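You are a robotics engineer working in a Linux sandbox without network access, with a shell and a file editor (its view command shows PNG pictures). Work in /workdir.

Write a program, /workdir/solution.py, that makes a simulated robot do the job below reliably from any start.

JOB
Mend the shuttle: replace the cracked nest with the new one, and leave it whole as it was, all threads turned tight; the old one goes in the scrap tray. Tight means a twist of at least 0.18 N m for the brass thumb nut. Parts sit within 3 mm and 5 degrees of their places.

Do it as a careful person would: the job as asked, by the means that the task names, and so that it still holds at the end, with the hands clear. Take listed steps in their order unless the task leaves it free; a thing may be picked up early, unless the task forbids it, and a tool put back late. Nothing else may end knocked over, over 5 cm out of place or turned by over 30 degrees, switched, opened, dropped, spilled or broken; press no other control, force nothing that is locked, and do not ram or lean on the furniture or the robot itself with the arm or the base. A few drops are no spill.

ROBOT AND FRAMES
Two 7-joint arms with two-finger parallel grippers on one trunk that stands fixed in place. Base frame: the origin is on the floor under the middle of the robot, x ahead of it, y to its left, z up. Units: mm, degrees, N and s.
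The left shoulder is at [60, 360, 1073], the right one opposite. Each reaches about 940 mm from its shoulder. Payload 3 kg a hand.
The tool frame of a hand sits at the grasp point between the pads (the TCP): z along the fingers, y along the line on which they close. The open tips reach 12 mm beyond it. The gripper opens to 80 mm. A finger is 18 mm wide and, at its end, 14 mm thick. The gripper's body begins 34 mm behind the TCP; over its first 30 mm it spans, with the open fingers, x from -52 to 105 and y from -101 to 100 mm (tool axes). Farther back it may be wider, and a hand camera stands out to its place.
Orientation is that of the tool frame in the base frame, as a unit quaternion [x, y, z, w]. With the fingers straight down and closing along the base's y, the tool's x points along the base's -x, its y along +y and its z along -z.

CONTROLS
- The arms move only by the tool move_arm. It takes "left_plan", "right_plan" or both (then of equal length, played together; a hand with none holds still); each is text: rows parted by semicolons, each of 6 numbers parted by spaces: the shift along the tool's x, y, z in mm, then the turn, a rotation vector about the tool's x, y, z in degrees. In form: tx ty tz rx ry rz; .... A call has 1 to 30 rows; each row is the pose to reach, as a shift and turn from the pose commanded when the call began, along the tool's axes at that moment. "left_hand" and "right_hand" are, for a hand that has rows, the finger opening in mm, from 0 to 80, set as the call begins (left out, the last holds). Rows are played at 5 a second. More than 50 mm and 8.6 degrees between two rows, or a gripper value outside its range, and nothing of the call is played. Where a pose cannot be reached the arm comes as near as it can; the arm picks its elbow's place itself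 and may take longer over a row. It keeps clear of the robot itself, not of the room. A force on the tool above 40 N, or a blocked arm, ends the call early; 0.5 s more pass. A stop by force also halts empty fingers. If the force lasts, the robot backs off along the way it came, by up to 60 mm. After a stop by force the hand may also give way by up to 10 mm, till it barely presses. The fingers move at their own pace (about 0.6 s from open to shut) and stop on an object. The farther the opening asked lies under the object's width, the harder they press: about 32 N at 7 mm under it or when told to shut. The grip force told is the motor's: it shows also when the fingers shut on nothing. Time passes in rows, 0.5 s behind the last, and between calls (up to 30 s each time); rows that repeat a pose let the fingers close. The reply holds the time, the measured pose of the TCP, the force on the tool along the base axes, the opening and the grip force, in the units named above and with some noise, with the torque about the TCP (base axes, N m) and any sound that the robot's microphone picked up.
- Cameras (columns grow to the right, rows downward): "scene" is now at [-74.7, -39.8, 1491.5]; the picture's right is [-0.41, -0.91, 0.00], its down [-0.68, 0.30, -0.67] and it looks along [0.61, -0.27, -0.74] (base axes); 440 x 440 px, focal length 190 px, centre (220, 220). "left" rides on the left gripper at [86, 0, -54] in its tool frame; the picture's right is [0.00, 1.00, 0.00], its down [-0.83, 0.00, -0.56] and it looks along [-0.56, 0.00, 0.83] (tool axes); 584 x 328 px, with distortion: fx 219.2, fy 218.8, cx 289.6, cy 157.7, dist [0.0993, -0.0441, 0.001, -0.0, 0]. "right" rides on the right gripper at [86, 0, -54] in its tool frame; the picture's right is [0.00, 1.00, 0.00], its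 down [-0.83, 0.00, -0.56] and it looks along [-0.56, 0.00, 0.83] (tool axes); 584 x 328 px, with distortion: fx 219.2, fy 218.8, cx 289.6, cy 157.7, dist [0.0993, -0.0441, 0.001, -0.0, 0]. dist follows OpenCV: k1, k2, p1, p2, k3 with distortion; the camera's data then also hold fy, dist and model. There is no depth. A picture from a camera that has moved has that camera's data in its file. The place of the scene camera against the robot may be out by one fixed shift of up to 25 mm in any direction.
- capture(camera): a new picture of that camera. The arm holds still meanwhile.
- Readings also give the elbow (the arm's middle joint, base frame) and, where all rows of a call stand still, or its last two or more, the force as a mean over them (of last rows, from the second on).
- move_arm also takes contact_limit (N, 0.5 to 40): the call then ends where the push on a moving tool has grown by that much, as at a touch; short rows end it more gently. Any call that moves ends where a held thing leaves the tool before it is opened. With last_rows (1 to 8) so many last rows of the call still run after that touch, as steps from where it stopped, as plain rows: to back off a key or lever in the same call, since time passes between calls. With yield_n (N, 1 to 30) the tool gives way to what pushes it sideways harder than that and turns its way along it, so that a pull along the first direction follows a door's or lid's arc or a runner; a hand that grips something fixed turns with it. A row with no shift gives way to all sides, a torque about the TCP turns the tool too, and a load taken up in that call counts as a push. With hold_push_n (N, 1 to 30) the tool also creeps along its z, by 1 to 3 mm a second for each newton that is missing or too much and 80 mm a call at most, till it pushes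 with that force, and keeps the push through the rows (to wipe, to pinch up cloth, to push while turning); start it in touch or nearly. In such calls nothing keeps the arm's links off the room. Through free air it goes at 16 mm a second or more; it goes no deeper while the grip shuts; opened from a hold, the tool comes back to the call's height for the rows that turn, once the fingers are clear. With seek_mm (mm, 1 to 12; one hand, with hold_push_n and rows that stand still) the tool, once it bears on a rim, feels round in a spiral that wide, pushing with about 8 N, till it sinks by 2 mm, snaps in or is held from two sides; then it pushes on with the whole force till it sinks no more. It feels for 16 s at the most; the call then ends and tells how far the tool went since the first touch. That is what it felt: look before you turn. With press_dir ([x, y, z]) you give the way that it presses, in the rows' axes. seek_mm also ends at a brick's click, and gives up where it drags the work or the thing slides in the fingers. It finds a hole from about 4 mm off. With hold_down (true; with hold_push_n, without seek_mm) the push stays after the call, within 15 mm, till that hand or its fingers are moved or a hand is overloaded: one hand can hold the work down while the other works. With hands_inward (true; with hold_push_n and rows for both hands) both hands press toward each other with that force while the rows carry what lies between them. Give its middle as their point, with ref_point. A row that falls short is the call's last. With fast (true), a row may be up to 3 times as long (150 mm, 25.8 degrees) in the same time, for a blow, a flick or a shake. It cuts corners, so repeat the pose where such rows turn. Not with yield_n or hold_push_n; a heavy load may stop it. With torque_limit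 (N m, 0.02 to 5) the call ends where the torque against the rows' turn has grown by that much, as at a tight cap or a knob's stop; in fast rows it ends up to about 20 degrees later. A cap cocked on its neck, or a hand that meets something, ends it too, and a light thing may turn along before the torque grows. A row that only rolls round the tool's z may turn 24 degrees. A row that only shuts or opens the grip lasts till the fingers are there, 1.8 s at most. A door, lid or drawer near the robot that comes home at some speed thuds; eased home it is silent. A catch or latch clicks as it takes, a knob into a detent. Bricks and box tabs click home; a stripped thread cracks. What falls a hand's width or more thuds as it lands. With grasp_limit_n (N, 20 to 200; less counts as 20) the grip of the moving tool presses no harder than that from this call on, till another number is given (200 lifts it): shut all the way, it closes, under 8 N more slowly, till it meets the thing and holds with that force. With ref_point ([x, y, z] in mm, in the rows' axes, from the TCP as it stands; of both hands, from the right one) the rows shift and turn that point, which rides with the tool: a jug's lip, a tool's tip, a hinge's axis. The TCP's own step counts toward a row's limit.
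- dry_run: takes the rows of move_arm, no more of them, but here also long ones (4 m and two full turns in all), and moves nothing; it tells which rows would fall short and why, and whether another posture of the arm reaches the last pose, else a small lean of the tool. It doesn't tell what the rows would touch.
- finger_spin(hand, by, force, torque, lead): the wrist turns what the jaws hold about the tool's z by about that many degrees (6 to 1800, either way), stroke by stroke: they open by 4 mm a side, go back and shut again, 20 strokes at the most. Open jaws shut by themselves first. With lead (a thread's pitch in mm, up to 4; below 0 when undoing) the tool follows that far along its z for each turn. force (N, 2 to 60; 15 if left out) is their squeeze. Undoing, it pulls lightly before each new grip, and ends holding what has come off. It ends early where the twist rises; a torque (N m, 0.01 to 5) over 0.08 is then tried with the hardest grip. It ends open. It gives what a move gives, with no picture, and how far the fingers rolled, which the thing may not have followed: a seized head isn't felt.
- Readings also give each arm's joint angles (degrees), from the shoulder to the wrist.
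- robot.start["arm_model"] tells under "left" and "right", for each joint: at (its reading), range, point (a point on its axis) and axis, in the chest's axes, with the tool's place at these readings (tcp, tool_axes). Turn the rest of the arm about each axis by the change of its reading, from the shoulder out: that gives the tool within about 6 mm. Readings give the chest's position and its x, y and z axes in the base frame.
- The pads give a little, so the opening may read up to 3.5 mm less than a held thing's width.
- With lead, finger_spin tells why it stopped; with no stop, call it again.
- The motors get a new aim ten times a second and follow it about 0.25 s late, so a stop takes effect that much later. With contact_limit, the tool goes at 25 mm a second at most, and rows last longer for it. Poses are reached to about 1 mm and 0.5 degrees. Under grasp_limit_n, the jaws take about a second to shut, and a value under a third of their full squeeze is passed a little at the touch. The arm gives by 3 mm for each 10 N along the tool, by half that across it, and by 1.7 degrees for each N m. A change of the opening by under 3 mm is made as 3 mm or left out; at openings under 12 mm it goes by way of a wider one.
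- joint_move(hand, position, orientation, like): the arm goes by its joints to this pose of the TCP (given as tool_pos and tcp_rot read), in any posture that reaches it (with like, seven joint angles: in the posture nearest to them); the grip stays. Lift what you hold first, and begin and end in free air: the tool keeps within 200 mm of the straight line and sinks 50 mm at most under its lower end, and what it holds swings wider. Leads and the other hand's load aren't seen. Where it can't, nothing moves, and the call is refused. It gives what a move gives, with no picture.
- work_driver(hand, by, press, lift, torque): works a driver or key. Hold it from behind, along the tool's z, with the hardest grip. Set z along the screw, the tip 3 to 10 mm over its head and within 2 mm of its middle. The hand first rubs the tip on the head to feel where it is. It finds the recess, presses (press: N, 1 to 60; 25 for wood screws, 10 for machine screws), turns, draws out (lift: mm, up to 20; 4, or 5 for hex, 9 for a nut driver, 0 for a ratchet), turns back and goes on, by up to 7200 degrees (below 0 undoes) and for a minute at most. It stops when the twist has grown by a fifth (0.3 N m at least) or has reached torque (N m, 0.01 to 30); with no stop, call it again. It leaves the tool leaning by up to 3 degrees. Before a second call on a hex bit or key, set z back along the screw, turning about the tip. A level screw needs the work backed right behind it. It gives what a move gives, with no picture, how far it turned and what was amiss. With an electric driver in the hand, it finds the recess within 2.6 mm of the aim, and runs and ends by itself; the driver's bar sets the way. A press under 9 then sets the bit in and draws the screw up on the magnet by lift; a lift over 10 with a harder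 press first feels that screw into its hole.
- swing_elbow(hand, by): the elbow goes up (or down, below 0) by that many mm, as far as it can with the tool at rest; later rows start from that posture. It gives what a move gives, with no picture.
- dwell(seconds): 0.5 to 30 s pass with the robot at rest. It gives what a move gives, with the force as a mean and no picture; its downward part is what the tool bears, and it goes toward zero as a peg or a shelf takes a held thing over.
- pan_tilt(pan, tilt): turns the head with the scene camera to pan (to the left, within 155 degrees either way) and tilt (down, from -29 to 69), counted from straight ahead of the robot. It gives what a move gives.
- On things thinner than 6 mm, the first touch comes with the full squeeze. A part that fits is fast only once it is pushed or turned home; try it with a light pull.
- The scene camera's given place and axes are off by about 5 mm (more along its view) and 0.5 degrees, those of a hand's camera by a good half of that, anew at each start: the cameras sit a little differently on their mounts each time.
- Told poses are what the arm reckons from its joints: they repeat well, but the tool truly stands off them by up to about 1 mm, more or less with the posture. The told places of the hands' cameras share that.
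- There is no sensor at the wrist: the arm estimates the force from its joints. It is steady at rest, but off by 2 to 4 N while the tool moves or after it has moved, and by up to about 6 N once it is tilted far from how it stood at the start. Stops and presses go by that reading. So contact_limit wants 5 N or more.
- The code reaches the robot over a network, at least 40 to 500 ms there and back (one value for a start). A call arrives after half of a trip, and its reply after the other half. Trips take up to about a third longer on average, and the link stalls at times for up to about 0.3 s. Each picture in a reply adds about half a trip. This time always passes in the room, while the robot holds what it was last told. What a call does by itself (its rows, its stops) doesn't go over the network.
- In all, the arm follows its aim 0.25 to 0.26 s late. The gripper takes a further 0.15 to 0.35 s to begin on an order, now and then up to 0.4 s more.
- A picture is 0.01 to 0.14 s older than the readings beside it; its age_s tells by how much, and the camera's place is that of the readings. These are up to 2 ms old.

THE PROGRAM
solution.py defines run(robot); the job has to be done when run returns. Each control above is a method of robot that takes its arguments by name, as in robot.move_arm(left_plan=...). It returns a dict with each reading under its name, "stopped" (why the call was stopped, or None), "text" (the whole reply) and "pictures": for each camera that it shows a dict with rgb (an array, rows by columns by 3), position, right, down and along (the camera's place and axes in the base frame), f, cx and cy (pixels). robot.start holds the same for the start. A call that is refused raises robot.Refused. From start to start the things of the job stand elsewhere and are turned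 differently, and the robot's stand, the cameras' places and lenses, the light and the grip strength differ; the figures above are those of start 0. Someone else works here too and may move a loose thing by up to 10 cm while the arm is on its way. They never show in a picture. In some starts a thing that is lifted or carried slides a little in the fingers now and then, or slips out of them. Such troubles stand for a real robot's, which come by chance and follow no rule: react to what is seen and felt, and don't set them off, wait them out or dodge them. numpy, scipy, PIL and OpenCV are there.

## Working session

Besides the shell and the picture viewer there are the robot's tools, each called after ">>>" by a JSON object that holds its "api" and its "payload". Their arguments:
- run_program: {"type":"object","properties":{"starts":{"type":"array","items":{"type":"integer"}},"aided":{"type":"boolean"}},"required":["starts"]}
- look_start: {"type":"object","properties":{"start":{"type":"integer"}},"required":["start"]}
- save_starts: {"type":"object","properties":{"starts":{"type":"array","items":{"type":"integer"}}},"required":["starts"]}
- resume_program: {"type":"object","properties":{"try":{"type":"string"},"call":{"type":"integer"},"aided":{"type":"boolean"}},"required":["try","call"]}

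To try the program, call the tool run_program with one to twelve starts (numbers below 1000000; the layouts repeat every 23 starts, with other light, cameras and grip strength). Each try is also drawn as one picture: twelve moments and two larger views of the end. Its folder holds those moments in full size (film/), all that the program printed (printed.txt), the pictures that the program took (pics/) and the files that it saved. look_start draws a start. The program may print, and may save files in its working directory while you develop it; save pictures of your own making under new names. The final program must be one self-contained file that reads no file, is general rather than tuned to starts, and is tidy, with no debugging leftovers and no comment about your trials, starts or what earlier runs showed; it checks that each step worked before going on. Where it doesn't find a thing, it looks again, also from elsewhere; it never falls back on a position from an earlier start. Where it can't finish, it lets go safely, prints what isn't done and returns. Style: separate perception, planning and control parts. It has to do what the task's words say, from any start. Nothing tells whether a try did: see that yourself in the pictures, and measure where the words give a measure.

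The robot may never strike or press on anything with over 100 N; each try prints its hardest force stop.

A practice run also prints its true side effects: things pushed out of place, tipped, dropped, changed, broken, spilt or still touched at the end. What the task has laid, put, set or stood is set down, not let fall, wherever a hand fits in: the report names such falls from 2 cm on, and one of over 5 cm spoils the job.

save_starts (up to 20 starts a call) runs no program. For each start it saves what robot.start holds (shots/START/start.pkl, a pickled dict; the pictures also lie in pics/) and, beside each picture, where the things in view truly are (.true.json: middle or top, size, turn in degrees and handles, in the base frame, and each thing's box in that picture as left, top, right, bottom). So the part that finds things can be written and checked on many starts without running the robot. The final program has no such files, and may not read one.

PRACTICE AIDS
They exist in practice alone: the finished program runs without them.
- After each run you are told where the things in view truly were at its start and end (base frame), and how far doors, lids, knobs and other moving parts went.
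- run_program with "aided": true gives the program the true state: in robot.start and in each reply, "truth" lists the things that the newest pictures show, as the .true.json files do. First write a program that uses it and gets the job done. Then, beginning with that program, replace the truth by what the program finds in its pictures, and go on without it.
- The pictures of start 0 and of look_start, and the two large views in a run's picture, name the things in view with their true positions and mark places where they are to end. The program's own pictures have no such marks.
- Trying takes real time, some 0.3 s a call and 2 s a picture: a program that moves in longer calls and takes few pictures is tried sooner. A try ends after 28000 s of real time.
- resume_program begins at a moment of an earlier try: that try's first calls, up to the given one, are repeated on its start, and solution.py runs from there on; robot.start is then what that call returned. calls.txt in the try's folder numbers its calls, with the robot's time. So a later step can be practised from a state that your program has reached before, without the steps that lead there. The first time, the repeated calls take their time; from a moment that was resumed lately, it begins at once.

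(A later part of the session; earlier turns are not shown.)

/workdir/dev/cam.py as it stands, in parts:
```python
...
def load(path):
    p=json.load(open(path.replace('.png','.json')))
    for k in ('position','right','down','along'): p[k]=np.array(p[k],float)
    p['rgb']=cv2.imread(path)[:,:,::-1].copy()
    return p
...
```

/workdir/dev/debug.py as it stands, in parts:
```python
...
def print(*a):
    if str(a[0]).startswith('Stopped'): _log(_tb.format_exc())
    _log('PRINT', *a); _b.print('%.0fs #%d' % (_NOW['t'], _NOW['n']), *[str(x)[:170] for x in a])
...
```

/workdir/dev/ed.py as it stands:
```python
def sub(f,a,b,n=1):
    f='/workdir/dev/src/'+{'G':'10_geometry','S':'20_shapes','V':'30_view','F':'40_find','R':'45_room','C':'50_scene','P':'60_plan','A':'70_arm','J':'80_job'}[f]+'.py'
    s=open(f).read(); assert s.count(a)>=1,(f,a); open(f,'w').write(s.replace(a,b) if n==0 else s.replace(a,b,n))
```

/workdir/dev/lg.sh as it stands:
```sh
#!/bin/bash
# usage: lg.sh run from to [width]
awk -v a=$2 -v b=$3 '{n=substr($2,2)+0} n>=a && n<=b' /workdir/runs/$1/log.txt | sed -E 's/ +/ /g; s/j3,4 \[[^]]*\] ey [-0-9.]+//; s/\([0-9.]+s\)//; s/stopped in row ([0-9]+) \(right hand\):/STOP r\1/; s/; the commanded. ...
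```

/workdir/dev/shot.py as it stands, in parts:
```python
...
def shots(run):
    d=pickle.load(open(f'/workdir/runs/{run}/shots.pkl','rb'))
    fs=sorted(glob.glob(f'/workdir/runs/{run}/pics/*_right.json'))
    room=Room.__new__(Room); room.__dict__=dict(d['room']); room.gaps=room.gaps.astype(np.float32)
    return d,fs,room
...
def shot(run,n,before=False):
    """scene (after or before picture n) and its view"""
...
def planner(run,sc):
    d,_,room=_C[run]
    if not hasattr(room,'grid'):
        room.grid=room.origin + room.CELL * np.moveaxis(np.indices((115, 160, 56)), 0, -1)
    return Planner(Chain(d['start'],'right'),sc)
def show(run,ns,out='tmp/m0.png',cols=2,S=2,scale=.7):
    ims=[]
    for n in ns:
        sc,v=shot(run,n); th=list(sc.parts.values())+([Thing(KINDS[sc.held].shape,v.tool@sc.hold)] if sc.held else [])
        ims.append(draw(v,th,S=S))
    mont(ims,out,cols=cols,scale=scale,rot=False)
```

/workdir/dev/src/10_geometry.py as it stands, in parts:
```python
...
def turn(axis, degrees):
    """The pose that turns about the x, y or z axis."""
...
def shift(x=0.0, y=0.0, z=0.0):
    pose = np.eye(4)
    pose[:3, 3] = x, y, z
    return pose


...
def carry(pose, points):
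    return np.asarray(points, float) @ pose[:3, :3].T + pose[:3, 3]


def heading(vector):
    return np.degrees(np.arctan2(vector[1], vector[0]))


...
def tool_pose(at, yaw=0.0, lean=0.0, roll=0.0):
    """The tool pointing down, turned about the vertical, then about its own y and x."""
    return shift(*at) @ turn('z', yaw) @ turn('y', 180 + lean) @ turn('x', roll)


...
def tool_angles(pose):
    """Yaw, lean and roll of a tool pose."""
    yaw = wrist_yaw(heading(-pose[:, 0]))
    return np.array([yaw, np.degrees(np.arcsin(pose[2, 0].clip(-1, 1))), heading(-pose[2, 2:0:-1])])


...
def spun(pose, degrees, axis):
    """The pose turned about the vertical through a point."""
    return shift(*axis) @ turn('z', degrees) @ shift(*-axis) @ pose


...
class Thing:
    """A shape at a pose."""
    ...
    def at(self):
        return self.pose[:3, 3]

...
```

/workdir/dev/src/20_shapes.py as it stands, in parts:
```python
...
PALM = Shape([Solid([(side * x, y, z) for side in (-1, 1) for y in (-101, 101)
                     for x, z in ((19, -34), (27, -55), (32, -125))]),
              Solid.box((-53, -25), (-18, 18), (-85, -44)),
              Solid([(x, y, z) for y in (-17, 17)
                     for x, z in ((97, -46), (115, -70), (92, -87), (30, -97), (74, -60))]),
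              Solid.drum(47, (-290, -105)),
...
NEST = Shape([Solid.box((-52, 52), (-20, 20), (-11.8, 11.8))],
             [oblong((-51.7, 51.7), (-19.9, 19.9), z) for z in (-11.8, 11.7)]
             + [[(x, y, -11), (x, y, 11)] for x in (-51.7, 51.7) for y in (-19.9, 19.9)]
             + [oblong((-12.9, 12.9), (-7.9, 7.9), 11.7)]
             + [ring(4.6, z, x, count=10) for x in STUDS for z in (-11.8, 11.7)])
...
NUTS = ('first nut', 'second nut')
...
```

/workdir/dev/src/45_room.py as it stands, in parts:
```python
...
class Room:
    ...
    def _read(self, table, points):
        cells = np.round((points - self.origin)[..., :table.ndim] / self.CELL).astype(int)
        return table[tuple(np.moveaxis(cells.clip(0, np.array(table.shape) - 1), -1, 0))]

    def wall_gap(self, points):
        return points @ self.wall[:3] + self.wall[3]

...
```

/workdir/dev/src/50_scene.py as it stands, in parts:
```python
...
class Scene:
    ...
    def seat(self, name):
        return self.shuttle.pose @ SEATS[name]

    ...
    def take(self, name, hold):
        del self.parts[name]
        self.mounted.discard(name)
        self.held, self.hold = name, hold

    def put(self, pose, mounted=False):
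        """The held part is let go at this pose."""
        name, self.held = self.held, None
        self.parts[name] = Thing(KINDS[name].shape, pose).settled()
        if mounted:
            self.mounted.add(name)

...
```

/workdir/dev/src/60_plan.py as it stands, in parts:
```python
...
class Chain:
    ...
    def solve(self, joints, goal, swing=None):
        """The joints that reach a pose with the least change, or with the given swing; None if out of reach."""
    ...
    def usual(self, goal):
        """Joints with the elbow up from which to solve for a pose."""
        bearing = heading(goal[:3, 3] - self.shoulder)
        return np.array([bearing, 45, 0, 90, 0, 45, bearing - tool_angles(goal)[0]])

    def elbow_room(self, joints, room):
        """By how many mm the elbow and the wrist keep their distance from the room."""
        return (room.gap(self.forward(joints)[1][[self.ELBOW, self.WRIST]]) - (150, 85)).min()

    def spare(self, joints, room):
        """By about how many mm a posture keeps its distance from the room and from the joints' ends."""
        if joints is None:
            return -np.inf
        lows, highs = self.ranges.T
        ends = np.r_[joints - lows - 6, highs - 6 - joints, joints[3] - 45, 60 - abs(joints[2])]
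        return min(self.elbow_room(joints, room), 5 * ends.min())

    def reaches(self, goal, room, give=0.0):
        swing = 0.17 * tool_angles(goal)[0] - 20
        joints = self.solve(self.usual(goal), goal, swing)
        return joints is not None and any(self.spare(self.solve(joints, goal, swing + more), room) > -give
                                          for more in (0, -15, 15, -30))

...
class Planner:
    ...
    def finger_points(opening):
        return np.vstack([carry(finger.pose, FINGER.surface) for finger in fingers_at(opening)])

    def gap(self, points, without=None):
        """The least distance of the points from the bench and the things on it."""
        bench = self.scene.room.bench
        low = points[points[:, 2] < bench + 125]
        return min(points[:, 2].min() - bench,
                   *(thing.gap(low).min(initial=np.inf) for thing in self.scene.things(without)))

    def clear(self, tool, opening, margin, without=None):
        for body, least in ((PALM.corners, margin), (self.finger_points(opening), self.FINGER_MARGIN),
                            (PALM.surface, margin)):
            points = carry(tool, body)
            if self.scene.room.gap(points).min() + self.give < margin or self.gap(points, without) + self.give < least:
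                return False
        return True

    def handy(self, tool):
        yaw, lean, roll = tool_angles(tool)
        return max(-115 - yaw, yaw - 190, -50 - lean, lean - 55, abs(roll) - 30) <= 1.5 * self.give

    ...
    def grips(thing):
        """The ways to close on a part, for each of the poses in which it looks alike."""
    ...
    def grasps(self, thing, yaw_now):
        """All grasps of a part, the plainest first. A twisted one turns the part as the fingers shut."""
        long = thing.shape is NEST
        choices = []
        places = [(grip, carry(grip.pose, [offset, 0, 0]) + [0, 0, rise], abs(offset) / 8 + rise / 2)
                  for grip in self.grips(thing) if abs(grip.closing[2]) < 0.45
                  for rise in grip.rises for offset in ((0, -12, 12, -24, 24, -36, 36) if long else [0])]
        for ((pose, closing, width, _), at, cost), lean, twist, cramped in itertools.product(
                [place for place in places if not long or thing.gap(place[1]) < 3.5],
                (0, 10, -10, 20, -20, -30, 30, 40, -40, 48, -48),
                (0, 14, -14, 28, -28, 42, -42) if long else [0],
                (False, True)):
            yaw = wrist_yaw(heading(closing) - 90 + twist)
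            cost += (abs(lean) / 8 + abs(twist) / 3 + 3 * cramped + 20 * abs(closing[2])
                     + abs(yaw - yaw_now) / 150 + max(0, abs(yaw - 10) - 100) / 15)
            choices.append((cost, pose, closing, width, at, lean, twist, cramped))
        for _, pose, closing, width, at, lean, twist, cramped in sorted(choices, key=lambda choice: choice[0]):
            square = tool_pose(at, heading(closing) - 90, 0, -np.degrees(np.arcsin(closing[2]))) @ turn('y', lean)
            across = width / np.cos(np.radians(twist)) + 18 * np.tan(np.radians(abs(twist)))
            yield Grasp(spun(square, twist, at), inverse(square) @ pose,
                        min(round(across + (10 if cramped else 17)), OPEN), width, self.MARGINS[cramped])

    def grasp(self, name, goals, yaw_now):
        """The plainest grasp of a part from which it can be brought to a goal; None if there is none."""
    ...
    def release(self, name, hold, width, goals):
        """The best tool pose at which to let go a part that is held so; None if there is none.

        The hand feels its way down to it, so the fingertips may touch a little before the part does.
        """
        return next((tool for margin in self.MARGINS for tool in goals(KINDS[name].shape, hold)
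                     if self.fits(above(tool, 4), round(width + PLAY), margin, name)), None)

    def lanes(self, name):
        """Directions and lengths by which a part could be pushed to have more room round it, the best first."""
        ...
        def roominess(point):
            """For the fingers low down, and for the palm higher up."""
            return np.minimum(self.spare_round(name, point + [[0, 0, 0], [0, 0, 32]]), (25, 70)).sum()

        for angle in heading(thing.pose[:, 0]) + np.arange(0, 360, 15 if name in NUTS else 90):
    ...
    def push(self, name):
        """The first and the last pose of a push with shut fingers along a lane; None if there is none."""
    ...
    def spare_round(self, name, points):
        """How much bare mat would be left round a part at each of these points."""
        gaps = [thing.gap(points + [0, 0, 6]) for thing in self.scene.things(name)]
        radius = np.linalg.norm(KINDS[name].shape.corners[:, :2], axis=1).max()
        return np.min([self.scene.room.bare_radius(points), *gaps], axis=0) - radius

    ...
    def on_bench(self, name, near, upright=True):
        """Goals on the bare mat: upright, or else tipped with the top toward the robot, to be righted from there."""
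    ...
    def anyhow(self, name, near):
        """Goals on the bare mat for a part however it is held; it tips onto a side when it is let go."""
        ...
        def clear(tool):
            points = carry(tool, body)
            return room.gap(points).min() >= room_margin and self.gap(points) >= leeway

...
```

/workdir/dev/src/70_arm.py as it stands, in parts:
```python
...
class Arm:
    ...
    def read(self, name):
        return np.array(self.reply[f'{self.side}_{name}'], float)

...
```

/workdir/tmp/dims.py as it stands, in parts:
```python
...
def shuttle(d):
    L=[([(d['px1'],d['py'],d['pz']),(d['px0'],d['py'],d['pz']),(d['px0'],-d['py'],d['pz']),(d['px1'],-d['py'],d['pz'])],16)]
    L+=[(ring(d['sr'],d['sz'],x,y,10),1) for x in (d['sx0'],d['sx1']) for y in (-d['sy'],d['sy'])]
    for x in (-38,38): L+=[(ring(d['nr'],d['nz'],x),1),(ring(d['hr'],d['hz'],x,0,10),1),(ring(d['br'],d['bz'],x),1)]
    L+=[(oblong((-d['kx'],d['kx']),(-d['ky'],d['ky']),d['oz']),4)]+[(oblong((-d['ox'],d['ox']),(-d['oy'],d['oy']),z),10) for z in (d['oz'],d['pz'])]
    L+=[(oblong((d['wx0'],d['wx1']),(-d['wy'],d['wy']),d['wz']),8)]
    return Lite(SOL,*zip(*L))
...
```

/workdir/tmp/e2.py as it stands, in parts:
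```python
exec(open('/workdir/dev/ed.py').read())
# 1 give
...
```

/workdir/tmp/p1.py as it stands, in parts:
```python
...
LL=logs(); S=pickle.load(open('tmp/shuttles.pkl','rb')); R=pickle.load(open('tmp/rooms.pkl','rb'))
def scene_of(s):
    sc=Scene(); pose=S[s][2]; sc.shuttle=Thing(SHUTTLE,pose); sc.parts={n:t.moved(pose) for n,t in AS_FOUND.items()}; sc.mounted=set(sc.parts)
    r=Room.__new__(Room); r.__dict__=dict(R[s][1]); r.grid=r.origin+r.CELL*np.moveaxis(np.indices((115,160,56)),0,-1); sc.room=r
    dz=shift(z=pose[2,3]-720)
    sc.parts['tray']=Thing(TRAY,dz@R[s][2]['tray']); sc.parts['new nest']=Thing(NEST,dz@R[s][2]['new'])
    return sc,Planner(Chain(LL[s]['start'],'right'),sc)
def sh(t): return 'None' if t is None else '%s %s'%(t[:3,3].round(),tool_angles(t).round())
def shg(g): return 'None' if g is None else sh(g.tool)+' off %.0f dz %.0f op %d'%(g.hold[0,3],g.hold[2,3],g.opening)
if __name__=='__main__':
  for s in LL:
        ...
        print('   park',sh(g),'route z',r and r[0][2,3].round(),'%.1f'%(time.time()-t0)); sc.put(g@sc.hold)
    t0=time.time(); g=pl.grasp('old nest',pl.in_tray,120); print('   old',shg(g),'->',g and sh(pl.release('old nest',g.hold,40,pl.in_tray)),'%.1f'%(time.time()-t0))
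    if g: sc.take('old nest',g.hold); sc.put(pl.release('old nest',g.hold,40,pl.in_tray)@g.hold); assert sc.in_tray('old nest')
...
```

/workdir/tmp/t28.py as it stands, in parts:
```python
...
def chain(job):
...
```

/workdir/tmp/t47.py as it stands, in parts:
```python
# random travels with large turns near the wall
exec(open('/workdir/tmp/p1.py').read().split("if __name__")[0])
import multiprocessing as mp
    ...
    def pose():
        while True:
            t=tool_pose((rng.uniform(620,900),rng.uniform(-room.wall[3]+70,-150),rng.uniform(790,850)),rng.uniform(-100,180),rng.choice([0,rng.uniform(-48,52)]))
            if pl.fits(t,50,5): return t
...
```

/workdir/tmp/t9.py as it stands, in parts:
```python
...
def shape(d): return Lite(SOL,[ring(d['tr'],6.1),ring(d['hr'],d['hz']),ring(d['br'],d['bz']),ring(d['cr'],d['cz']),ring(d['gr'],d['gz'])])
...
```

```bash
cd /workdir && dev/lg.sh 033_start107 116 134 230; cat > tmp/t48.py <<'EOF'
exec(open('/workdir/dev/shot.py').read())
run='033_start107'
d,_,_=shots(run); ns=[s['n'] for s in d['shots']]; print(ns[-8:])
show(run,ns[-6:-2],cols=2,S=2,scale=.7)
EOF
python tmp/t48.py
```

```text
 260.7 #116 m14 -> [731.5 -27.6 786.2] [37.7 0.6 0. ] w 39.8 g 29.5 F [-1.1, -0.3, -1.4] Tz 0.02  
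 260.7 #117 . in_hand 0.92 [ 0.8 -0.1 2.9] axis [ 0.1 -0.2 -57.3] 
 260.7 #117 . observe orange 0.93 
 263.0 #118 m1 -> [731.2 -28.7 786.3] [38.2 0.1 0.4] w 39.8 g 30.2 F [-0.2, 1.7, -2.7] Tz 0.05  
 267.2 #119 m16 contact_limit=6 -> [731.9 -28.3 738.6] [38.2 0.3 0. ] w 39.8 g 30.0 F [-3.4, 0.7, -1.3] Tz -0.02  STOP r9 the force on the tool changed by as much as was asked
 267.2 #119 . touch_down -0.3 
 268.8 #120 m1 hand=51.8 -> [731.9 -28.3 738.6] [38.2 0.3 0. ] w 51.8 g 0.1 F [-3.2, 0.8, -1.9] Tz -0.01  
 271.9 #121 m2 contact_limit=15 -> [731.5 -27.8 793.6] [38.2 0.1 -0. ] w 51.8 g 0.0 F [0.2, -0.3, -1.8] Tz 0.02  
 271.9 #122 . observe orange 0.91, olive 0.92 
 271.9 #122 FIT new nest
 271.9 #122 PICK_UP new nest
 271.9 #122 . grasp new nest [ 868.9 -225.2 738. ] [ 54.2 -20. 0. ] off [-9.2 0. 9.7] op 56 
 274.8 #123 m1 -> [731.2 -28.2 803.4] [38.2 0.3 0. ] w 51.8 g 0.0 F [0.1, -0.9, -2.9] Tz -0.06  
 277.5 #124 m9 hand=56.0 -> [ 868.4 -225.5 793.6] [ 54.3 -20. 0.2] w 55.8 g 0.1 F [-0.2, 0.5, -1.6] Tz -0.11  
 277.5 #125 . observe green 0.87 ERR new nest [ 0.8 1.3 -0. ] 
 277.5 #125 . grasp None 
 277.5 #125 . grasp None 
 277.5 #125 . grasp None 
 277.5 #125 . grasp None 
 277.5 #125 PUSH_FREE new nest
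 277.5 #125 PRINT Trouble: there seems to be no room to grasp the new nest
 277.5 #125 BACK_OFF
 309.2 #126 m1 contact_limit=15 -> [ 868.4 -225.4 799.9] [ 54.1 -20. 0.1] w 55.8 g 0.0 F [-2.5, 0.4, -2.0] Tz -0.13  
 309.2 #126 HUNT new nest
 310.4 #127 m1 -> [ 868.3 -225.4 807.7] [ 54.1 -20.1 0.1] w 55.8 g 0.0 F [-1.3, 1.4, -2.9] Tz -0.14  
 313.2 #128 m9 hand=80.0 -> [ 823.3 -150.4 869.9] [ -0.3 -15.1 -0.3] w 79.8 g 0.1 F [-0.9, -1.4, -0.6] Tz 0.07  
 313.2 #129 . anywhere green 0.94 [ 934.9 -151.3 732. ] h37.7 t0.0 
 313.2 #129 . observe 
 313.2 #129 FIT new nest
 313.2 #129 PICK_UP new nest
 313.2 #129 . grasp None 
 313.2 #129 . grasp None 
 313.2 #129 . grasp None 
 313.2 #129 . grasp None 
 313.2 #129 PUSH_FREE new nest
 313.2 #129 PRINT Trouble: there seems to be no room to grasp the new nest
 313.2 #129 BACK_OFF
 313.2 #129 HUNT new nest
 345.0 #130 m2 hand=80.0 -> [ 823.3 -152.2 869.8] [ -0.1 -15.1 -0.3] w 79.8 g 0.2 F [-0.8, -0.3, -4.1] Tz -0.08  
 345.0 #131 . anywhere green 0.93 [ 934.5 -151.1 732. ] h37.7 t0.0 
 345.0 #131 . observe 
 345.0 #131 FIT new nest
 345.0 #131 PICK_UP new nest
 345.0 #131 . grasp None 
 345.0 #131 . grasp None 
 345.0 #131 . grasp None 
 345.0 #131 . grasp None 
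 345.0 #131 PUSH_FREE new nest
 345.0 #131 PRINT Trouble: there seems to be no room to grasp the new nest
 345.0 #131 BACK_OFF
 345.0 #131 HUNT new nest
 376.9 #132 m2 hand=80.0 -> [ 823.3 -151. 870.1] [ 0. -15.2 0.4] w 79.8 g 0.1 F [0.6, 0.8, -1.5] Tz -0.04  
 376.9 #133 . anywhere green 0.94 [ 934.6 -151.2 732. ] h37.7 t0.0 
 376.9 #133 . observe 
 376.9 #133 WITHDRAW
 376.9 #133 BACK_OFF
 376.9 #133 BACK_OFF
 376.9 #133 BACK_OFF
 382.6 #134 m7 hand=80.0 -> [ 640.2 -170.4 1003. ] [ 0. 0.1 -0. ] w 79.8 g 0.0 F [-1.8, 0.0, -1.4] Tz 0.0  
 382.6 #134 PRINT Not done: the new nest is not on the shuttle; the first nut is not tight on the new nest; the second nut is not tight on the new nest
[111, 114, 117, 122, 125, 129, 131, 133]
```

View /workdir/tmp/m0.png

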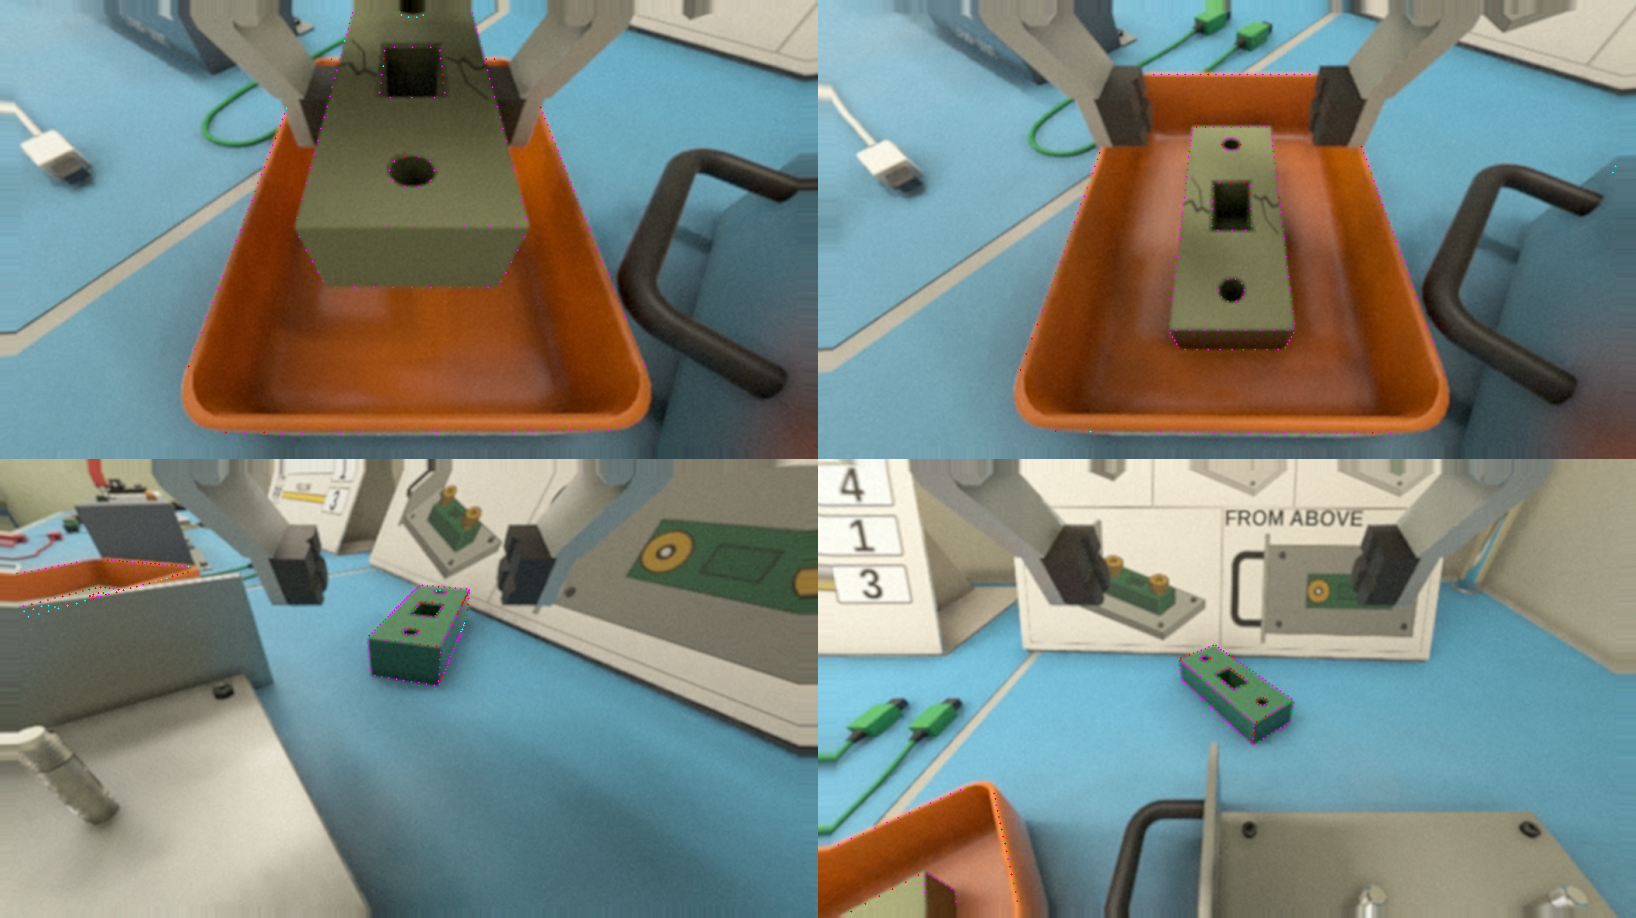

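```bash
cd /workdir && cat > tmp/t49.py <<'EOF'
exec(open('/workdir/dev/shot.py').read())
run='033_start107'
sc,v=shot(run,133)
pl=planner(run,sc)
name='new nest'
thing=sc.parts[name]
near=v.tool
cnt=collections.Counter(); rows=[]
for g in pl.grasps(thing,0):
    if not pl.handy(g.tool): cnt['unhandy']+=1; continue
    pts=[carry(g.tool,b) for b in (PALM.corners,pl.finger_points(g.opening),PALM.surface)]
    gaps=[pl.gap(p) for p in pts]; rg=[sc.room.gap(p).min() for p in pts]
    if gaps[1]<pl.FINGER_MARGIN: cnt['finger']+=1; continue
    if gaps[0]<g.margin or gaps[2]<g.margin: cnt['palm']+=1; continue
    if min(rg)<g.margin: cnt['room']+=1; continue
    j=pl.chain.solve(pl.chain.usual(g.tool),g.tool,0.17*tool_angles(g.tool)[0]-20)
    rows.append((-99 if j is None else j[3],g.tool[:3,3].round(),tool_angles(g.tool).round(),np.round(gaps),np.round(rg),None if j is None else j.round()))
    if not pl.chain.reaches(g.tool,sc.room): cnt['reach']+=1; continue
    cnt['ok']+=1
print(cnt)
for r in sorted(rows,key=lambda r:-r[0])[:15]: print(*r)
print(pl.lanes(name))
H=sc.room.heights; o=sc.room.origin
for y in range(-280,-40,24): print(y,[int(min(999,H[int((x-o[0])/6),int((y-o[1])/6)])) for x in range(930,1080,12)])
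EOF
python tmp/t49.py
```

```text
Counter({'finger': 4324, 'unhandy': 2310, 'palm': 1877, 'room': 1694, 'reach': 575})
41.23114049510056 [ 906. -173.  747.] [190.  30.  -0.] [22.  4. 16.] [64. 73. 64.] [   7.   83.   12.   41.  -22.   27. -168.]
40.22703035301296 [ 906. -173.  744.] [190.  30.  -0.] [22.  4. 13.] [64. 73. 63.] [   7.   84.   12.   40.  -22.   27. -168.]
-99 [ 916. -166.  735.] [38. -0. -0.] [21.  3. 18.] [19. 48. 19.] None
-99 [ 925. -158.  738.] [ 38. -10.  -0.] [26.  4. 20.] [16. 36. 16.] None
-99 [ 925. -158.  735.] [38. -0. -0.] [31.  3. 25.] [ 7. 38.  7.] None
-99 [ 906. -173.  735.] [38. -0. -0.] [13.  3. 12.] [25. 55. 25.] None
-99 [ 916. -166.  738.] [38. -0. -0.] [21.  6. 18.] [21. 48. 21.] None
-99 [ 935. -151.  735.] [24. -0. -0.] [27.  3. 24.] [18. 36. 16.] None
-99 [ 925. -158.  738.] [ 38. -20.  -0.] [16.  3. 14.] [21. 36. 21.] None
-99 [ 935. -151.  741.] [ 38. -20.  -0.] [19.  6. 19.] [12. 31. 12.] None
-99 [ 935. -151.  738.] [ 38. -10.  -0.] [32.  4. 26.] [11. 32.  6.] None
-99 [ 916. -166.  738.] [38. 10. -0.] [26.  4. 26.] [13. 43. 13.] None
-99 [ 925. -158.  741.] [ 38. -10.  -0.] [26.  7. 20.] [18. 36. 18.] None
-99 [ 916. -166.  735.] [38. -0. -0.] [21.  3. 18.] [19. 49. 19.] None
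-99 [ 925. -158.  738.] [38. -0. -0.] [31.  4. 27.] [11. 40. 11.] None
[(np.float64(127.70702859453574), 20), (np.float64(217.70702859453576), 20), (np.float64(127.70702859453574), 10), (np.float64(217.70702859453576), 10), (np.float64(127.70702859453574), 30)]
-280 [0, 0, 0, 0, 0, 0, 0, 33, 66, 99, 132, 165, 198]
-256 [0, 0, 0, 0, 0, 0, 0, 33, 66, 99, 132, 165, 198]
-232 [0, 0, 0, 0, 0, 0, 0, 33, 66, 99, 132, 165, 198]
-208 [0, 0, 0, 0, 0, 0, 0, 33, 66, 99, 132, 165, 198]
-184 [0, 0, 0, 0, 0, 0, 0, 33, 66, 99, 132, 165, 198]
-160 [0, 0, 0, 0, 0, 0, 0, 16, 49, 82, 115, 148, 181]
-136 [0, 0, 0, 0, 0, 0, 0, 16, 49, 82, 115, 148, 181]
-112 [0, 0, 0, 0, 0, 0, 0, 16, 49, 82, 115, 148, 181]
-88 [0, 0, 0, 0, 0, 0, 0, 0, 33, 66, 99, 132, 165]
-64 [0, 0, 0, 0, 0, 0, 0, 0, 33, 66, 99, 132, 165]
```

```bash
cd /workdir && cat > tmp/t50.py <<'EOF'
# nests moved by up to 10 cm: is there a chain to the studs?
exec(open('/workdir/tmp/p1.py').read().split("if __name__")[0])
import multiprocessing as mp
def case(s,seed):
    name='new nest'; rng=np.random.default_rng(seed); sc,pl=scene_of(s)
    for n in NUTS:
        t=tool_pose(sc.seat(n)[:3,3]+[0,0,25],120); sc.take(n,shift(z=3)@turn('y',180))
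        g=pl.release(n,sc.hold,27,pl.on_bench(n,t)); sc.put(g@sc.hold)
    sc.mounted=set(); sc.parts['old nest']=Thing(NEST,sc.parts['tray'].pose@shift(z=16))
    home=sc.parts[name].pose
    for _ in range(2000):
        a=rng.uniform(0,2*np.pi); r=rng.uniform(50,100)
        th=Thing(NEST,shift(r*np.cos(a),r*np.sin(a))@home@turn('z',rng.uniform(-15,15))); body=carry(th.pose,th.shape.surface)
        if pl.gap(body+[0,0,12],name)>8 and sc.room._read(sc.room.to_bare,body).max()<1 and sc.room.gap(body).min()>5: break
    sc.parts[name]=th
    return sc,pl,th,name
def one(job):
    sc,pl,th,name=case(*job); near=tool_pose(th.at+[0,0,100]); res=None; t0=time.time()
    for i,c in enumerate([pl.on_studs,pl.on_bench(name,near),pl.on_bench(name,near,False),pl.anyhow(name,near)]):
        g=pl.grasp(name,c,0)
        if g: res='GUTA'[i]+' '+shg(g); break
    if not res:
        p=pl.push(name); res='STUCK' if p is None else 'push %s -> %s'%(sh(p[0]),sh(p[1]))
    return job,th.at[:2].round(),'h%d'%((heading(th.pose[:,0])+90)%180-90),'r%d'%np.linalg.norm((th.at-pl.chain.shoulder)[:2]),'wall %d'%sc.room.wall_gap(th.at),res,'%ds'%(time.time()-t0)
if __name__=='__main__':
    base=int(sys.argv[1]); K=int(sys.argv[2])
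    jobs=eval(sys.argv[3]) if len(sys.argv)>3 else [(s,base+1000*s+k) for s in LL for k in range(K)]
    cnt=collections.Counter()
    with mp.Pool(2) as P:
        for r in P.imap(one,jobs):
            k=r[5].split()[0]; cnt[k]+=1
            if k!='G' or len(sys.argv)>3: print(*r,flush=True)
    print(sorted(cnt.items()))
EOF
python - <<'EOF'
exec(open('/workdir/tmp/p1.py').read().split("if __name__")[0])
for s in LL:
    sc,pl=scene_of(s); th=sc.parts['new nest']; print(s,th.at.round(),round((heading(th.pose[:,0])+90)%180-90),sc.shuttle.at.round(),sc.parts['tray'].at.round())
EOF
time timeout 560 python tmp/t50.py 0 8
```

```text
0 [ 642. -404.  732.] 47 [ 769. -245.  720.] [716.   1. 720.]
1 [ 824. -380.  731.] 61 [ 771. -245.  720.] [695. -41. 720.]
3 [ 650. -316.  732.] -71 [ 770. -294.  720.] [715. -65. 720.]
4 [ 864. -220.  732.] 66 [ 769. -295.  720.] [672. -58. 720.]
6 [ 661. -352.  732.] 17 [ 770. -295.  720.] [723. -58. 720.]
9 [ 694. -470.  732.] 29 [ 770. -245.  720.] [703. -32. 720.]
10 [ 657. -432.  731.] -16 [ 769. -245.  720.] [813. -40. 720.]
11 [ 696. -390.  732.] 49 [ 771. -244.  720.] [796. -29. 720.]
12 [ 684. -404.  732.] -26 [ 770. -245.  720.] [845. -47. 720.]
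15 [ 878. -218.  732.] 40 [ 770. -244.  721.] [732. -29. 721.]
17 [ 900. -343.  732.] 52 [ 770. -247.  720.] [678. -37. 720.]
19 [ 653. -299.  732.] 89 [ 770. -243.  720.] [713.  -6. 720.]
(1, 1005) [ 908. -332.] h54 r848 wall 208 U [ 887. -362.  740.] [ 55. -30.  -0.] off -27 dz 26 op 57 4s
(1, 1007) [ 906. -341.] h65 r846 wall 199 STUCK 38s
(4, 4001) [ 897. -176.] h74 r856 wall 414 STUCK 33s
(4, 4003) [ 877. -139.] h67 r846 wall 451 U [ 873. -150.  747.] [ 53. -30.  -0.] off -3 dz 19 op 56 9s
(4, 4005) [ 875. -158.] h73 r840 wall 431 push [ 855. -226.  753.] [-106.   35.   -0.] -> [ 862. -202.  753.] [-106.   35.   -0.] 34s
(10, 10004) [ 692. -487.] h-17 r644 wall 52 push [ 759. -508.  744.] [-107.  -35.   -0.] -> [ 697. -489.  744.] [-107.  -35.   -0.] 30s
(10, 10007) [ 680. -479.] h-19 r631 wall 60 push [ 747. -503.  744.] [-109.  -35.   -0.] -> [ 695. -485.  744.] [-109.  -35.   -0.] 32s
(12, 12000) [ 624. -471.] h-16 r575 wall 69 U [ 590. -460.  744.] [136.  48.  -0.] off 15 dz 35 op 72 10s
(15, 15000) [ 882. -146.] h44 r849 wall 392 push [ 831. -196.  753.] [-46. -20.  -0.] -> [ 849. -179.  753.] [-46. -20.  -0.] 76s
(15, 15001) [ 940. -229.] h49 r889 wall 310 STUCK 48s
(15, 15002) [ 916. -254.] h35 r862 wall 285 U [ 887. -274.  738.] [ 35. -20.  -0.] off -32 dz 18 op 57 10s
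(15, 15003) [ 918. -163.] h38 r880 wall 376 STUCK 60s
(15, 15004) [ 939. -268.] h25 r883 wall 271 U [ 906. -283.  747.] [ 25. -30.  -0.] off -24 dz 31 op 50 14s
(15, 15005) [ 933. -231.] h47 r882 wall 308 U [ 909. -257.  747.] [ 33. -30.  -0.] off -24 dz 31 op 56 20s
(15, 15007) [ 905. -157.] h50 r868 wall 382 push [ 859. -211.  749.] [ 50. -20.  -0.] -> [ 875. -192.  749.] [ 50. -20.  -0.] 75s
(17, 17002) [ 896. -244.] h66 r844 wall 298 U [ 887. -266.  741.] [ 53. -30.  -0.] off -16 dz 20 op 63 8s
(17, 17004) [ 912. -395.] h62 r853 wall 147 STUCK 53s
(17, 17007) [ 901. -256.] h64 r847 wall 286 U [ 891. -278.  741.] [ 50. -30.  -0.] off -16 dz 20 op 63 7s
[('G', 78), ('STUCK', 5), ('U', 8), ('push', 5)]
real	4m59.498s
user	9m48.150s
sys	0m1.153s
```

```bash
cd /workdir && grep -hoP 'j3,4 \[[-0-9.]+, \K[0-9.]+' runs/0[23]*/log.txt | sort -n | head -8 | tr '\n' ' '; echo; grep -HP 'j3,4 \[[-0-9.]+, 4[0-8]\.' runs/0[23]*/log.txt | sed -E 's/ +/ /g' | cut -c1-190 | head -12; cat > tmp/t51.py <<'EOF'
exec(open('/workdir/tmp/t50.py').read().split("if __name__=='__main__':\n    base")[0])
def best(job):
    sc,pl,th,name=case(*job); rows=[]
    for pose in (th.pose,th.pose@turn('z',180)):
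      for off,rise,lean,twist in itertools.product((-44,-36,-24,-12,0,12,24,36,44),(3,9,15,19,23,27),(-40,-30,-20,20,30,40,48,55),(0,14,-14,28,-28,42,-42)):
        at=carry(pose,[off,0,0])+[0,0,rise]
        if th.gap(at)>3.5+12*0: continue
        sq=tool_pose(at,heading(pose[:3,1])-90)@turn('y',lean); t=spun(sq,twist,at)
        if np.linalg.norm((t[:3,3]-t[:3,2]*200-pl.chain.shoulder)[:2])>800: continue
        across=40/np.cos(np.radians(twist))+18*np.tan(np.radians(abs(twist)))
        if not pl.clear(t,min(round(across+10),80),5): continue
        bj=None
        for sw in (-45,-30,-15,0,15,30,45):
          for w in (0,360,-360):
            u=pl.chain.usual(t); u[6]+=w
            if not -250<u[6]<160: continue
            j=pl.chain.solve(u,t,sw)
            if j is None: continue
            lo,hi=pl.chain.ranges.T
            if min((j-lo).min(),(hi-j).min())>6 and pl.chain.elbow_room(j,sc.room)>0 and (bj is None or j[3]>bj[3]): bj=j
        if bj is not None: rows.append((round(bj[3]),off,rise,twist,tool_angles(t).round(),bj.round()))
    rows.sort(key=lambda r:-r[0])
    out='%s %s h%d\n'%(job,th.at.round(),(heading(th.pose[:,0])+90)%180-90)
    for f,label in ((lambda r:True,'all'),(lambda r:abs(r[1])<40,'off<=36'),(lambda r:-115<=r[4][0]<=190,'yaw old'),(lambda r:abs(r[1])<40 and -115<=r[4][0]<=190,'old')):
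        out+='   %-8s %s\n'%(label,next(filter(f,rows),None))
    return out
if __name__=='__main__':
    with mp.Pool(2) as P:
        for r in P.imap(best,[(1,1007),(4,4001),(4,4005),(15,15000),(15,15001),(15,15003),(15,15007),(17,17004)]): print(r,end='',flush=True)
EOF
time timeout 570 python tmp/t51.py
```

```text
26.7 43.2 43.7 44.2 44.3 44.3 44.4 44.7 
runs/021_start11/log.txt: 271.3 #118 move_ plan=10 contact_limit=6 -> [796.5 -29.4 744.5] [155.6 9.9 -0.1] w 39.6 g 35.0 F [-0.4, -1.0, -0.3] Tz 0.09 j3,4 [20.3, 44.3] ey -240.9 stopped in r
runs/021_start11/log.txt: 272.9 #119 move_ plan=1 hand=51.6 -> [796.5 -29.4 744.5] [155.6 9.9 -0.1] w 51.8 g 0.1 F [0.0, -0.8, -0.5] Tz 0.09 j3,4 [20.3, 44.3] ey -240.9 
runs/023_start1/log.txt: 272.4 #132 move_ plan=2 contact_limit=8 -> [ 870.7 -399.6 737.5] [ 54.4 -20.2 0.2] w 56.8 g 0.0 F [1.5, -1.0, 1.3] Tz 0.33 j3,4 [-11.1, 48.1] ey -376.0 
runs/023_start1/log.txt: 275.5 #134 move_ plan=2 hand=0.0 -> [ 870.7 -399.5 737.6] [ 54.3 -20.2 0.3] w 39.8 g 35.1 F [1.5, -1.2, 1.0] Tz 0.33 j3,4 [-11.1, 48.1] ey -376.0 
runs/023_start4/log.txt: 290.6 #133 move_ plan=16 contact_limit=6 -> [ 771.3 -439.8 746.8] [60.2 39.7 -0.3] w 39.6 g 33.5 F [-0.6, -1.3, 1.5] Tz -0.03 j3,4 [7.7, 43.2] ey -355.1 stopped in r
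runs/023_start4/log.txt: 292.0 #134 move_ plan=1 hand=51.6 -> [ 770.4 -439.5 747. ] [60.2 39.7 -0.3] w 51.6 g 0.0 F [-0.4, -0.1, 0.5] Tz 0.01 j3,4 [7.7, 44.2] ey -355.8 
runs/025_start12/log.txt: 590.6 #262 move_ plan=6 hand=80.0 -> [794.8 -57.6 870.4] [15.2 0.2 -0.1] w 80.0 g 0.1 F [-0.7, -1.1, -1.1] Tz 0.01 j3,4 [-1.7, 47.8] ey -236.1 
runs/025_start14/log.txt: 243.0 #122 move_ plan=16 contact_limit=6 -> [761. -5.7 741.2] [ 6. 0.2 -0.2] w 39.8 g 32.3 F [0.0, -0.9, -0.2] Tz 0.09 j3,4 [-9.1, 46.2] ey -203.0 stopped in row 10
runs/025_start14/log.txt: 244.3 #123 move_ plan=1 hand=51.8 -> [760.2 -5.3 741.6] [ 6. 0.2 -0.2] w 51.8 g 0.0 F [2.1, -0.1, -1.2] Tz 0.04 j3,4 [-9.1, 47.0] ey -202.1 
runs/027_start10/log.txt: 422.1 #198 move_ plan=16 contact_limit=6 -> [817. -33.2 742.4] [156.8 20.2 0.2] w 39.9 g 40.7 F [0.4, 0.2, -0.7] Tz 0.15 j3,4 [8.8, 45.7] ey -229.8 stopped in row 9
runs/027_start10/log.txt: 423.2 #199 move_ plan=1 hand=51.9 -> [816.1 -33.3 741.9] [156.8 20.2 0.2] w 51.8 g 0.0 F [0.2, -0.4, -1.3] Tz 0.17 j3,4 [8.8, 46.2] ey -230.2 
runs/027_start17/log.txt: 273.3 #124 move_ plan=2 contact_limit=8 -> [ 893. -352.9 746.9] [ 37.9 -20. -0.1] w 62.6 g 0.0 F [-0.1, -0.4, 0.3] Tz 0.12 j3,4 [9.9, 45.5] ey -379.9 
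(1, 1007) [ 906. -341.  731.] h65
   all      (46, -36, 15, -14, array([ 51., -30.,  -0.]), array([ -4.,  77.,   0.,  46.,  36.,  44., -79.]))
   off<=36  (46, -36, 15, -14, array([ 51., -30.,  -0.]), array([ -4.,  77.,   0.,  46.,  36.,  44., -79.]))
   yaw old  (46, -36, 15, -14, array([ 51., -30.,  -0.]), array([ -4.,  77.,   0.,  46.,  36.,  44., -79.]))
   old      (46, -36, 15, -14, array([ 51., -30.,  -0.]), array([ -4.,  77.,   0.,  46.,  36.,  44., -79.]))
(4, 4001) [ 897. -176.  732.] h74
   all      None
   off<=36  None
   yaw old  None
   old      None
(4, 4005) [ 875. -158.  732.] h73
   all      (43, -44, 15, -42, array([212.,  30.,  -0.]), array([   9.,   82.,   15.,   43.,   -6.,   27., -199.]))
   off<=36  None
   yaw old  None
   old      None
(15, 15000) [ 882. -146.  732.] h44
   all      (38, 0, 15, -14, array([210.,  20.,  -0.]), array([  14.,   82.,    0.,   38.,    9.,   41., -202.]))
   off<=36  (38, 0, 15, -14, array([210.,  20.,  -0.]), array([  14.,   82.,    0.,   38.,    9.,   41., -202.]))
   yaw old  (33, 24, 15, -14, array([ 30., -30.,  -0.]), array([  9.,  88.,  15.,  33.,  -6.,  31., -20.]))
   old      (33, 24, 15, -14, array([ 30., -30.,  -0.]), array([  9.,  88.,  15.,  33.,  -6.,  31., -20.]))
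(15, 15001) [ 940. -229.  732.] h49
   all      (49, 44, 15, -14, array([216.,  40.,  -0.]), array([  6.,  78.,   0.,  49.,  50.,  24., 109.]))
   off<=36  (45, 36, 15, -14, array([216.,  40.,  -0.]), array([  6.,  81.,   0.,  45.,  47.,  25., 113.]))
   yaw old  (43, -44, 15, -14, array([ 36., -30.,  -0.]), array([ -2.,  82.,  15.,  43.,   6.,  31., -43.]))
   old      (35, -36, 15, -14, array([ 36., -30.,  -0.]), array([ -0.,  86.,  15.,  35.,   5.,  35., -42.]))
(15, 15003) [ 918. -163.  732.] h38
   all      (58, 44, 15, 14, array([-127.,   48.,   -0.]), array([-7., 78., 30., 58., 32., 22., 92.]))
   off<=36  (36, -12, 15, -14, array([ 25., -30.,  -0.]), array([  6.,  86.,  15.,  36.,  -9.,  30., -15.]))
   yaw old  (36, -12, 15, -14, array([ 25., -30.,  -0.]), array([  6.,  86.,  15.,  36.,  -9.,  30., -15.]))
   old      (36, -12, 15, -14, array([ 25., -30.,  -0.]), array([  6.,  86.,  15.,  36.,  -9.,  30., -15.]))
(15, 15007) [ 905. -157.  732.] h50
   all      (62, 44, 15, 0, array([-130.,   48.,   -0.]), array([-8., 76., 30., 62., 35., 18., 91.]))
   off<=36  (47, 36, 15, 14, array([-116.,   40.,   -0.]), array([-13.,  87.,  45.,  47., -10.,  37., 109.]))
   yaw old  (45, -44, 15, 14, array([ 64., -30.,  -0.]), array([ -5.,  82.,  30.,  45.,  -3.,  42., -66.]))
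   old      (38, -36, 15, 14, array([ 64., -30.,  -0.]), array([ -3.,  85.,  30.,  38.,  -3.,  45., -66.]))
(17, 17004) [ 912. -395.  732.] h62
   all      (40, 24, 15, -42, array([ 20., -30.,  -0.]), array([ -8.,  84.,  15.,  40.,  -0.,  30., -30.]))
   off<=36  (40, 24, 15, -42, array([ 20., -30.,  -0.]), array([ -8.,  84.,  15.,  40.,  -0.,  30., -30.]))
   yaw old  (40, 24, 15, -42, array([ 20., -30.,  -0.]), array([ -8.,  84.,  15.,  40.,  -0.,  30., -30.]))
   old      (40, 24, 15, -42, array([ 20., -30.,  -0.]), array([ -8.,  84.,  15.,  40.,  -0.,  30., -30.]))
real	0m13.880s
user	0m24.910s
sys	0m0.575s
```

```bash
cd /workdir && cat > tmp/t52.py <<'EOF'
import pickle,glob,os,numpy as np
np.set_printoptions(precision=0,suppress=True)
n=0
for d in sorted(glob.glob('runs/0[23]*_start*')):
    if not os.path.exists(d+'/shots.pkl'): continue
    src=open(d+'/solution.py').read()
    sh=pickle.load(open(d+'/shots.pkl','rb'))['shots']; n+=1
    if 'inject' in src.lower() and d[5:8] in ('030','031'): continue
    for name in ('new nest','tray','first nut','second nut','old nest'):
        last=None
        for s in sh:
            if s['held']==name or name in s['mounted']: last=None; continue
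            if name in s['parts']:
                p=s['parts'][name]
                if last is not None and np.linalg.norm(p[:2,3]-last[:2,3])>15:
                    print(d[5:],s['n'],name,last[:2,3],'->',p[:2,3],'%.0f mm'%np.linalg.norm(p[:2,3]-last[:2,3]),'turn %.0f'%((np.degrees(np.arctan2(p[1,0],p[0,0])-np.arctan2(last[1,0],last[0,0]))+90)%180-90))
                last=p
print(n)
EOF
python tmp/t52.py
```

```text
021_start11 141 first nut [ 656. -275.] -> [ 580. -258.] 78 mm turn -68
022_start10 126 new nest [ 657. -433.] -> [ 758. -427.] 101 mm turn -3
022_start17 281 tray [681. -36.] -> [664. -44.] 19 mm turn -0
022_start17 287 tray [664. -44.] -> [685. -36.] 22 mm turn 0
022_start17 260 old nest [682. -37.] -> [702.  11.] 52 mm turn -2
022_start17 276 old nest [702.  11.] -> [682. -37.] 52 mm turn 2
022_start9 227 old nest [714. -23.] -> [734.  22.] 49 mm turn -0
022_start9 247 old nest [734.  22.] -> [715. -26.] 51 mm turn -0
023_start1 127 new nest [ 824. -381.] -> [ 871. -400.] 50 mm turn -6
023_start6 123 second nut [ 638. -253.] -> [ 640. -174.] 79 mm turn 82
025_start13 154 second nut [ 638. -167.] -> [ 584. -211.] 70 mm turn 54
025_start14 240 second nut [637. -96.] -> [ 577. -170.] 96 mm turn -62
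025_start18 124 first nut [ 656. -307.] -> [ 691. -230.] 85 mm turn 60
025_start7 185 first nut [ 656. -275.] -> [ 613. -287.] 45 mm turn -59
025_start7 136 second nut [ 637. -185.] -> [667. -97.] 93 mm turn -90
026_start25 255 second nut [ 639. -150.] -> [ 665. -191.] 49 mm turn 76
026_start28 159 second nut [ 639. -185.] -> [ 599. -255.] 81 mm turn -42
026_start32 166 first nut [ 657. -275.] -> [ 637. -265.] 22 mm turn -37
027_start26 209 new nest [ 635. -342.] -> [ 635. -326.] 16 mm turn -15
027_start31 313 second nut [ 638. -166.] -> [ 595. -203.] 56 mm turn 56
028_start12 237 first nut [ 671. -276.] -> [ 615. -338.] 84 mm turn 46
029_start0 117 tray [716.   0.] -> [679.  23.] 43 mm turn 16
029_start0 256 tray [679.  23.] -> [716.   1.] 43 mm turn -16
029_start0 272 first nut [ 655. -257.] -> [ 622. -206.] 60 mm turn 34
029_start10 216 new nest [ 657. -432.] -> [ 693. -443.] 38 mm turn -0
029_start10 148 tray [815. -40.] -> [792.  24.] 68 mm turn -16
029_start10 165 tray [792.  24.] -> [803.  -9.] 35 mm turn -72
029_start10 185 tray [800.  -8.] -> [813. -37.] 32 mm turn -90
029_start13 174 new nest [ 690. -343.] -> [ 680. -410.] 68 mm turn -0
029_start13 123 tray [653. -39.] -> [694. -19.] 45 mm turn 13
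029_start13 134 tray [694. -19.] -> [654. -40.] 45 mm turn -13
029_start13 203 first nut [ 656. -239.] -> [ 637. -243.] 19 mm turn 24
029_start2 147 new nest [ 692. -368.] -> [ 695. -406.] 38 mm turn -0
029_start2 177 first nut [ 656. -239.] -> [ 633. -237.] 23 mm turn -22
029_start5 169 new nest [ 744. -422.] -> [ 713. -443.] 37 mm turn -0
029_start5 119 tray [682. -26.] -> [736. -13.] 56 mm turn -15
029_start5 125 tray [736. -13.] -> [685. -30.] 54 mm turn 16
029_start5 197 first nut [ 656. -293.] -> [ 638. -297.] 18 mm turn 16
029_start7 203 new nest [ 759. -374.] -> [ 762. -411.] 37 mm turn 0
029_start7 154 tray [737. -12.] -> [739.  30.] 42 mm turn -13
029_start7 160 tray [739.  30.] -> [736. -14.] 44 mm turn 13
029_start7 145 second nut [ 768. -207.] -> [ 637. -194.] 132 mm turn -4
032_start100 228 second nut [ 637. -165.] -> [ 670. -173.] 33 mm turn 22
032_start106 111 new nest [ 644. -236.] -> [ 628. -324.] 90 mm turn -2
032_start109 321 first nut [ 663. -278.] -> [ 701. -182.] 103 mm turn 71
032_start111 147 first nut [ 766. -402.] -> [ 838. -398.] 72 mm turn -60
033_start107 125 new nest [ 878. -217.] -> [ 935. -151.] 88 mm turn -2
81
```

```bash
cd /workdir && python - <<'EOF'
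exec(open('/workdir/dev/ed.py').read())
sub('P','joints[3] - 45,','joints[3] - 41,')
sub('P','max(-115 - yaw, yaw - 190,','max(-126 - yaw, yaw - 216,')
sub('P','''        places = [(grip, carry(grip.pose, [offset, 0, 0]) + [0, 0, rise], abs(offset) / 8 + rise / 2)
                  for grip in self.grips(thing) if abs(grip.closing[2]) < 0.45
                  for rise in grip.rises for offset in ((0, -12, 12, -24, 24, -36, 36) if long else [0])]
''','''        offsets = (0, -12, 12, -24, 24, -36, 36, -45, 45) if long else [0]
        places = [(grip, carry(grip.pose, [offset, 0, 0]) + [0, 0, rise], abs(offset) / 8 + rise / 2)
                  for grip in self.grips(thing) if abs(grip.closing[2]) < 0.45
                  for rise in grip.rises for offset in offsets]
''')
sub('P','''            """For the fingers low down, and for the palm higher up."""
            return np.minimum(self.spare_round(name, point + [[0, 0, 0], [0, 0, 32]]), (25, 70)).sum()
''','''            """For the fingers low down and for the palm higher up, less what is too far out for the arm."""
            too_far = max(0.0, np.linalg.norm((point - self.chain.shoulder)[:2]) - 800)
            return np.minimum(self.spare_round(name, point + [[0, 0, 0], [0, 0, 32]]), (25, 70)).sum() - 2 * too_far
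''')
EOF
time timeout 570 python tmp/t50.py 0 0 "[(1,1007),(4,4001),(4,4005),(15,15000),(15,15001),(15,15003),(15,15007),(17,17004),(10,10004),(10,10007)]"; python tmp/t49.py | head -3
```

```text
(1, 1007) [ 906. -341.] h65 r846 wall 199 STUCK 46s
(4, 4001) [ 897. -176.] h74 r856 wall 414 STUCK 48s
(4, 4005) [ 875. -158.] h73 r840 wall 431 STUCK 51s
(15, 15000) [ 882. -146.] h44 r849 wall 392 STUCK 92s
(15, 15001) [ 940. -229.] h49 r889 wall 310 STUCK 53s
(15, 15003) [ 918. -163.] h38 r880 wall 376 STUCK 66s
(15, 15007) [ 905. -157.] h50 r868 wall 382 U [ 876. -191.  738.] [-116.   40.   -0.] off 31 dz 34 op 56 26s
(17, 17004) [ 912. -395.] h62 r853 wall 147 STUCK 50s
(10, 10004) [ 692. -487.] h-17 r644 wall 52 push [ 759. -508.  744.] [-107.  -35.   -0.] -> [ 697. -489.  744.] [-107.  -35.   -0.] 23s
(10, 10007) [ 680. -479.] h-19 r631 wall 60 push [ 747. -503.  744.] [-109.  -35.   -0.] -> [ 695. -485.  744.] [-109.  -35.   -0.] 20s
[('STUCK', 7), ('U', 1), ('push', 2)]
Counter({'finger': 5600, 'palm': 2867, 'room': 2507, 'unhandy': 1980, 'reach': 902, 'ok': 4})
48.68998588121525 [ 899. -179.  747.] [190.  30.  -0.] [24.  4. 12.] [70. 79. 70.] [   5.   80.   12.   49.  -24.   23. -166.]
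48.01963186148472 [ 899. -179.  744.] [190.  30.  -0.] [22.  4. 12.] [70. 79. 70.] [   5.   80.   12.   48.  -24.   24. -166.]
real	4m10.868s
user	7m56.524s
sys	0m0.813s
```

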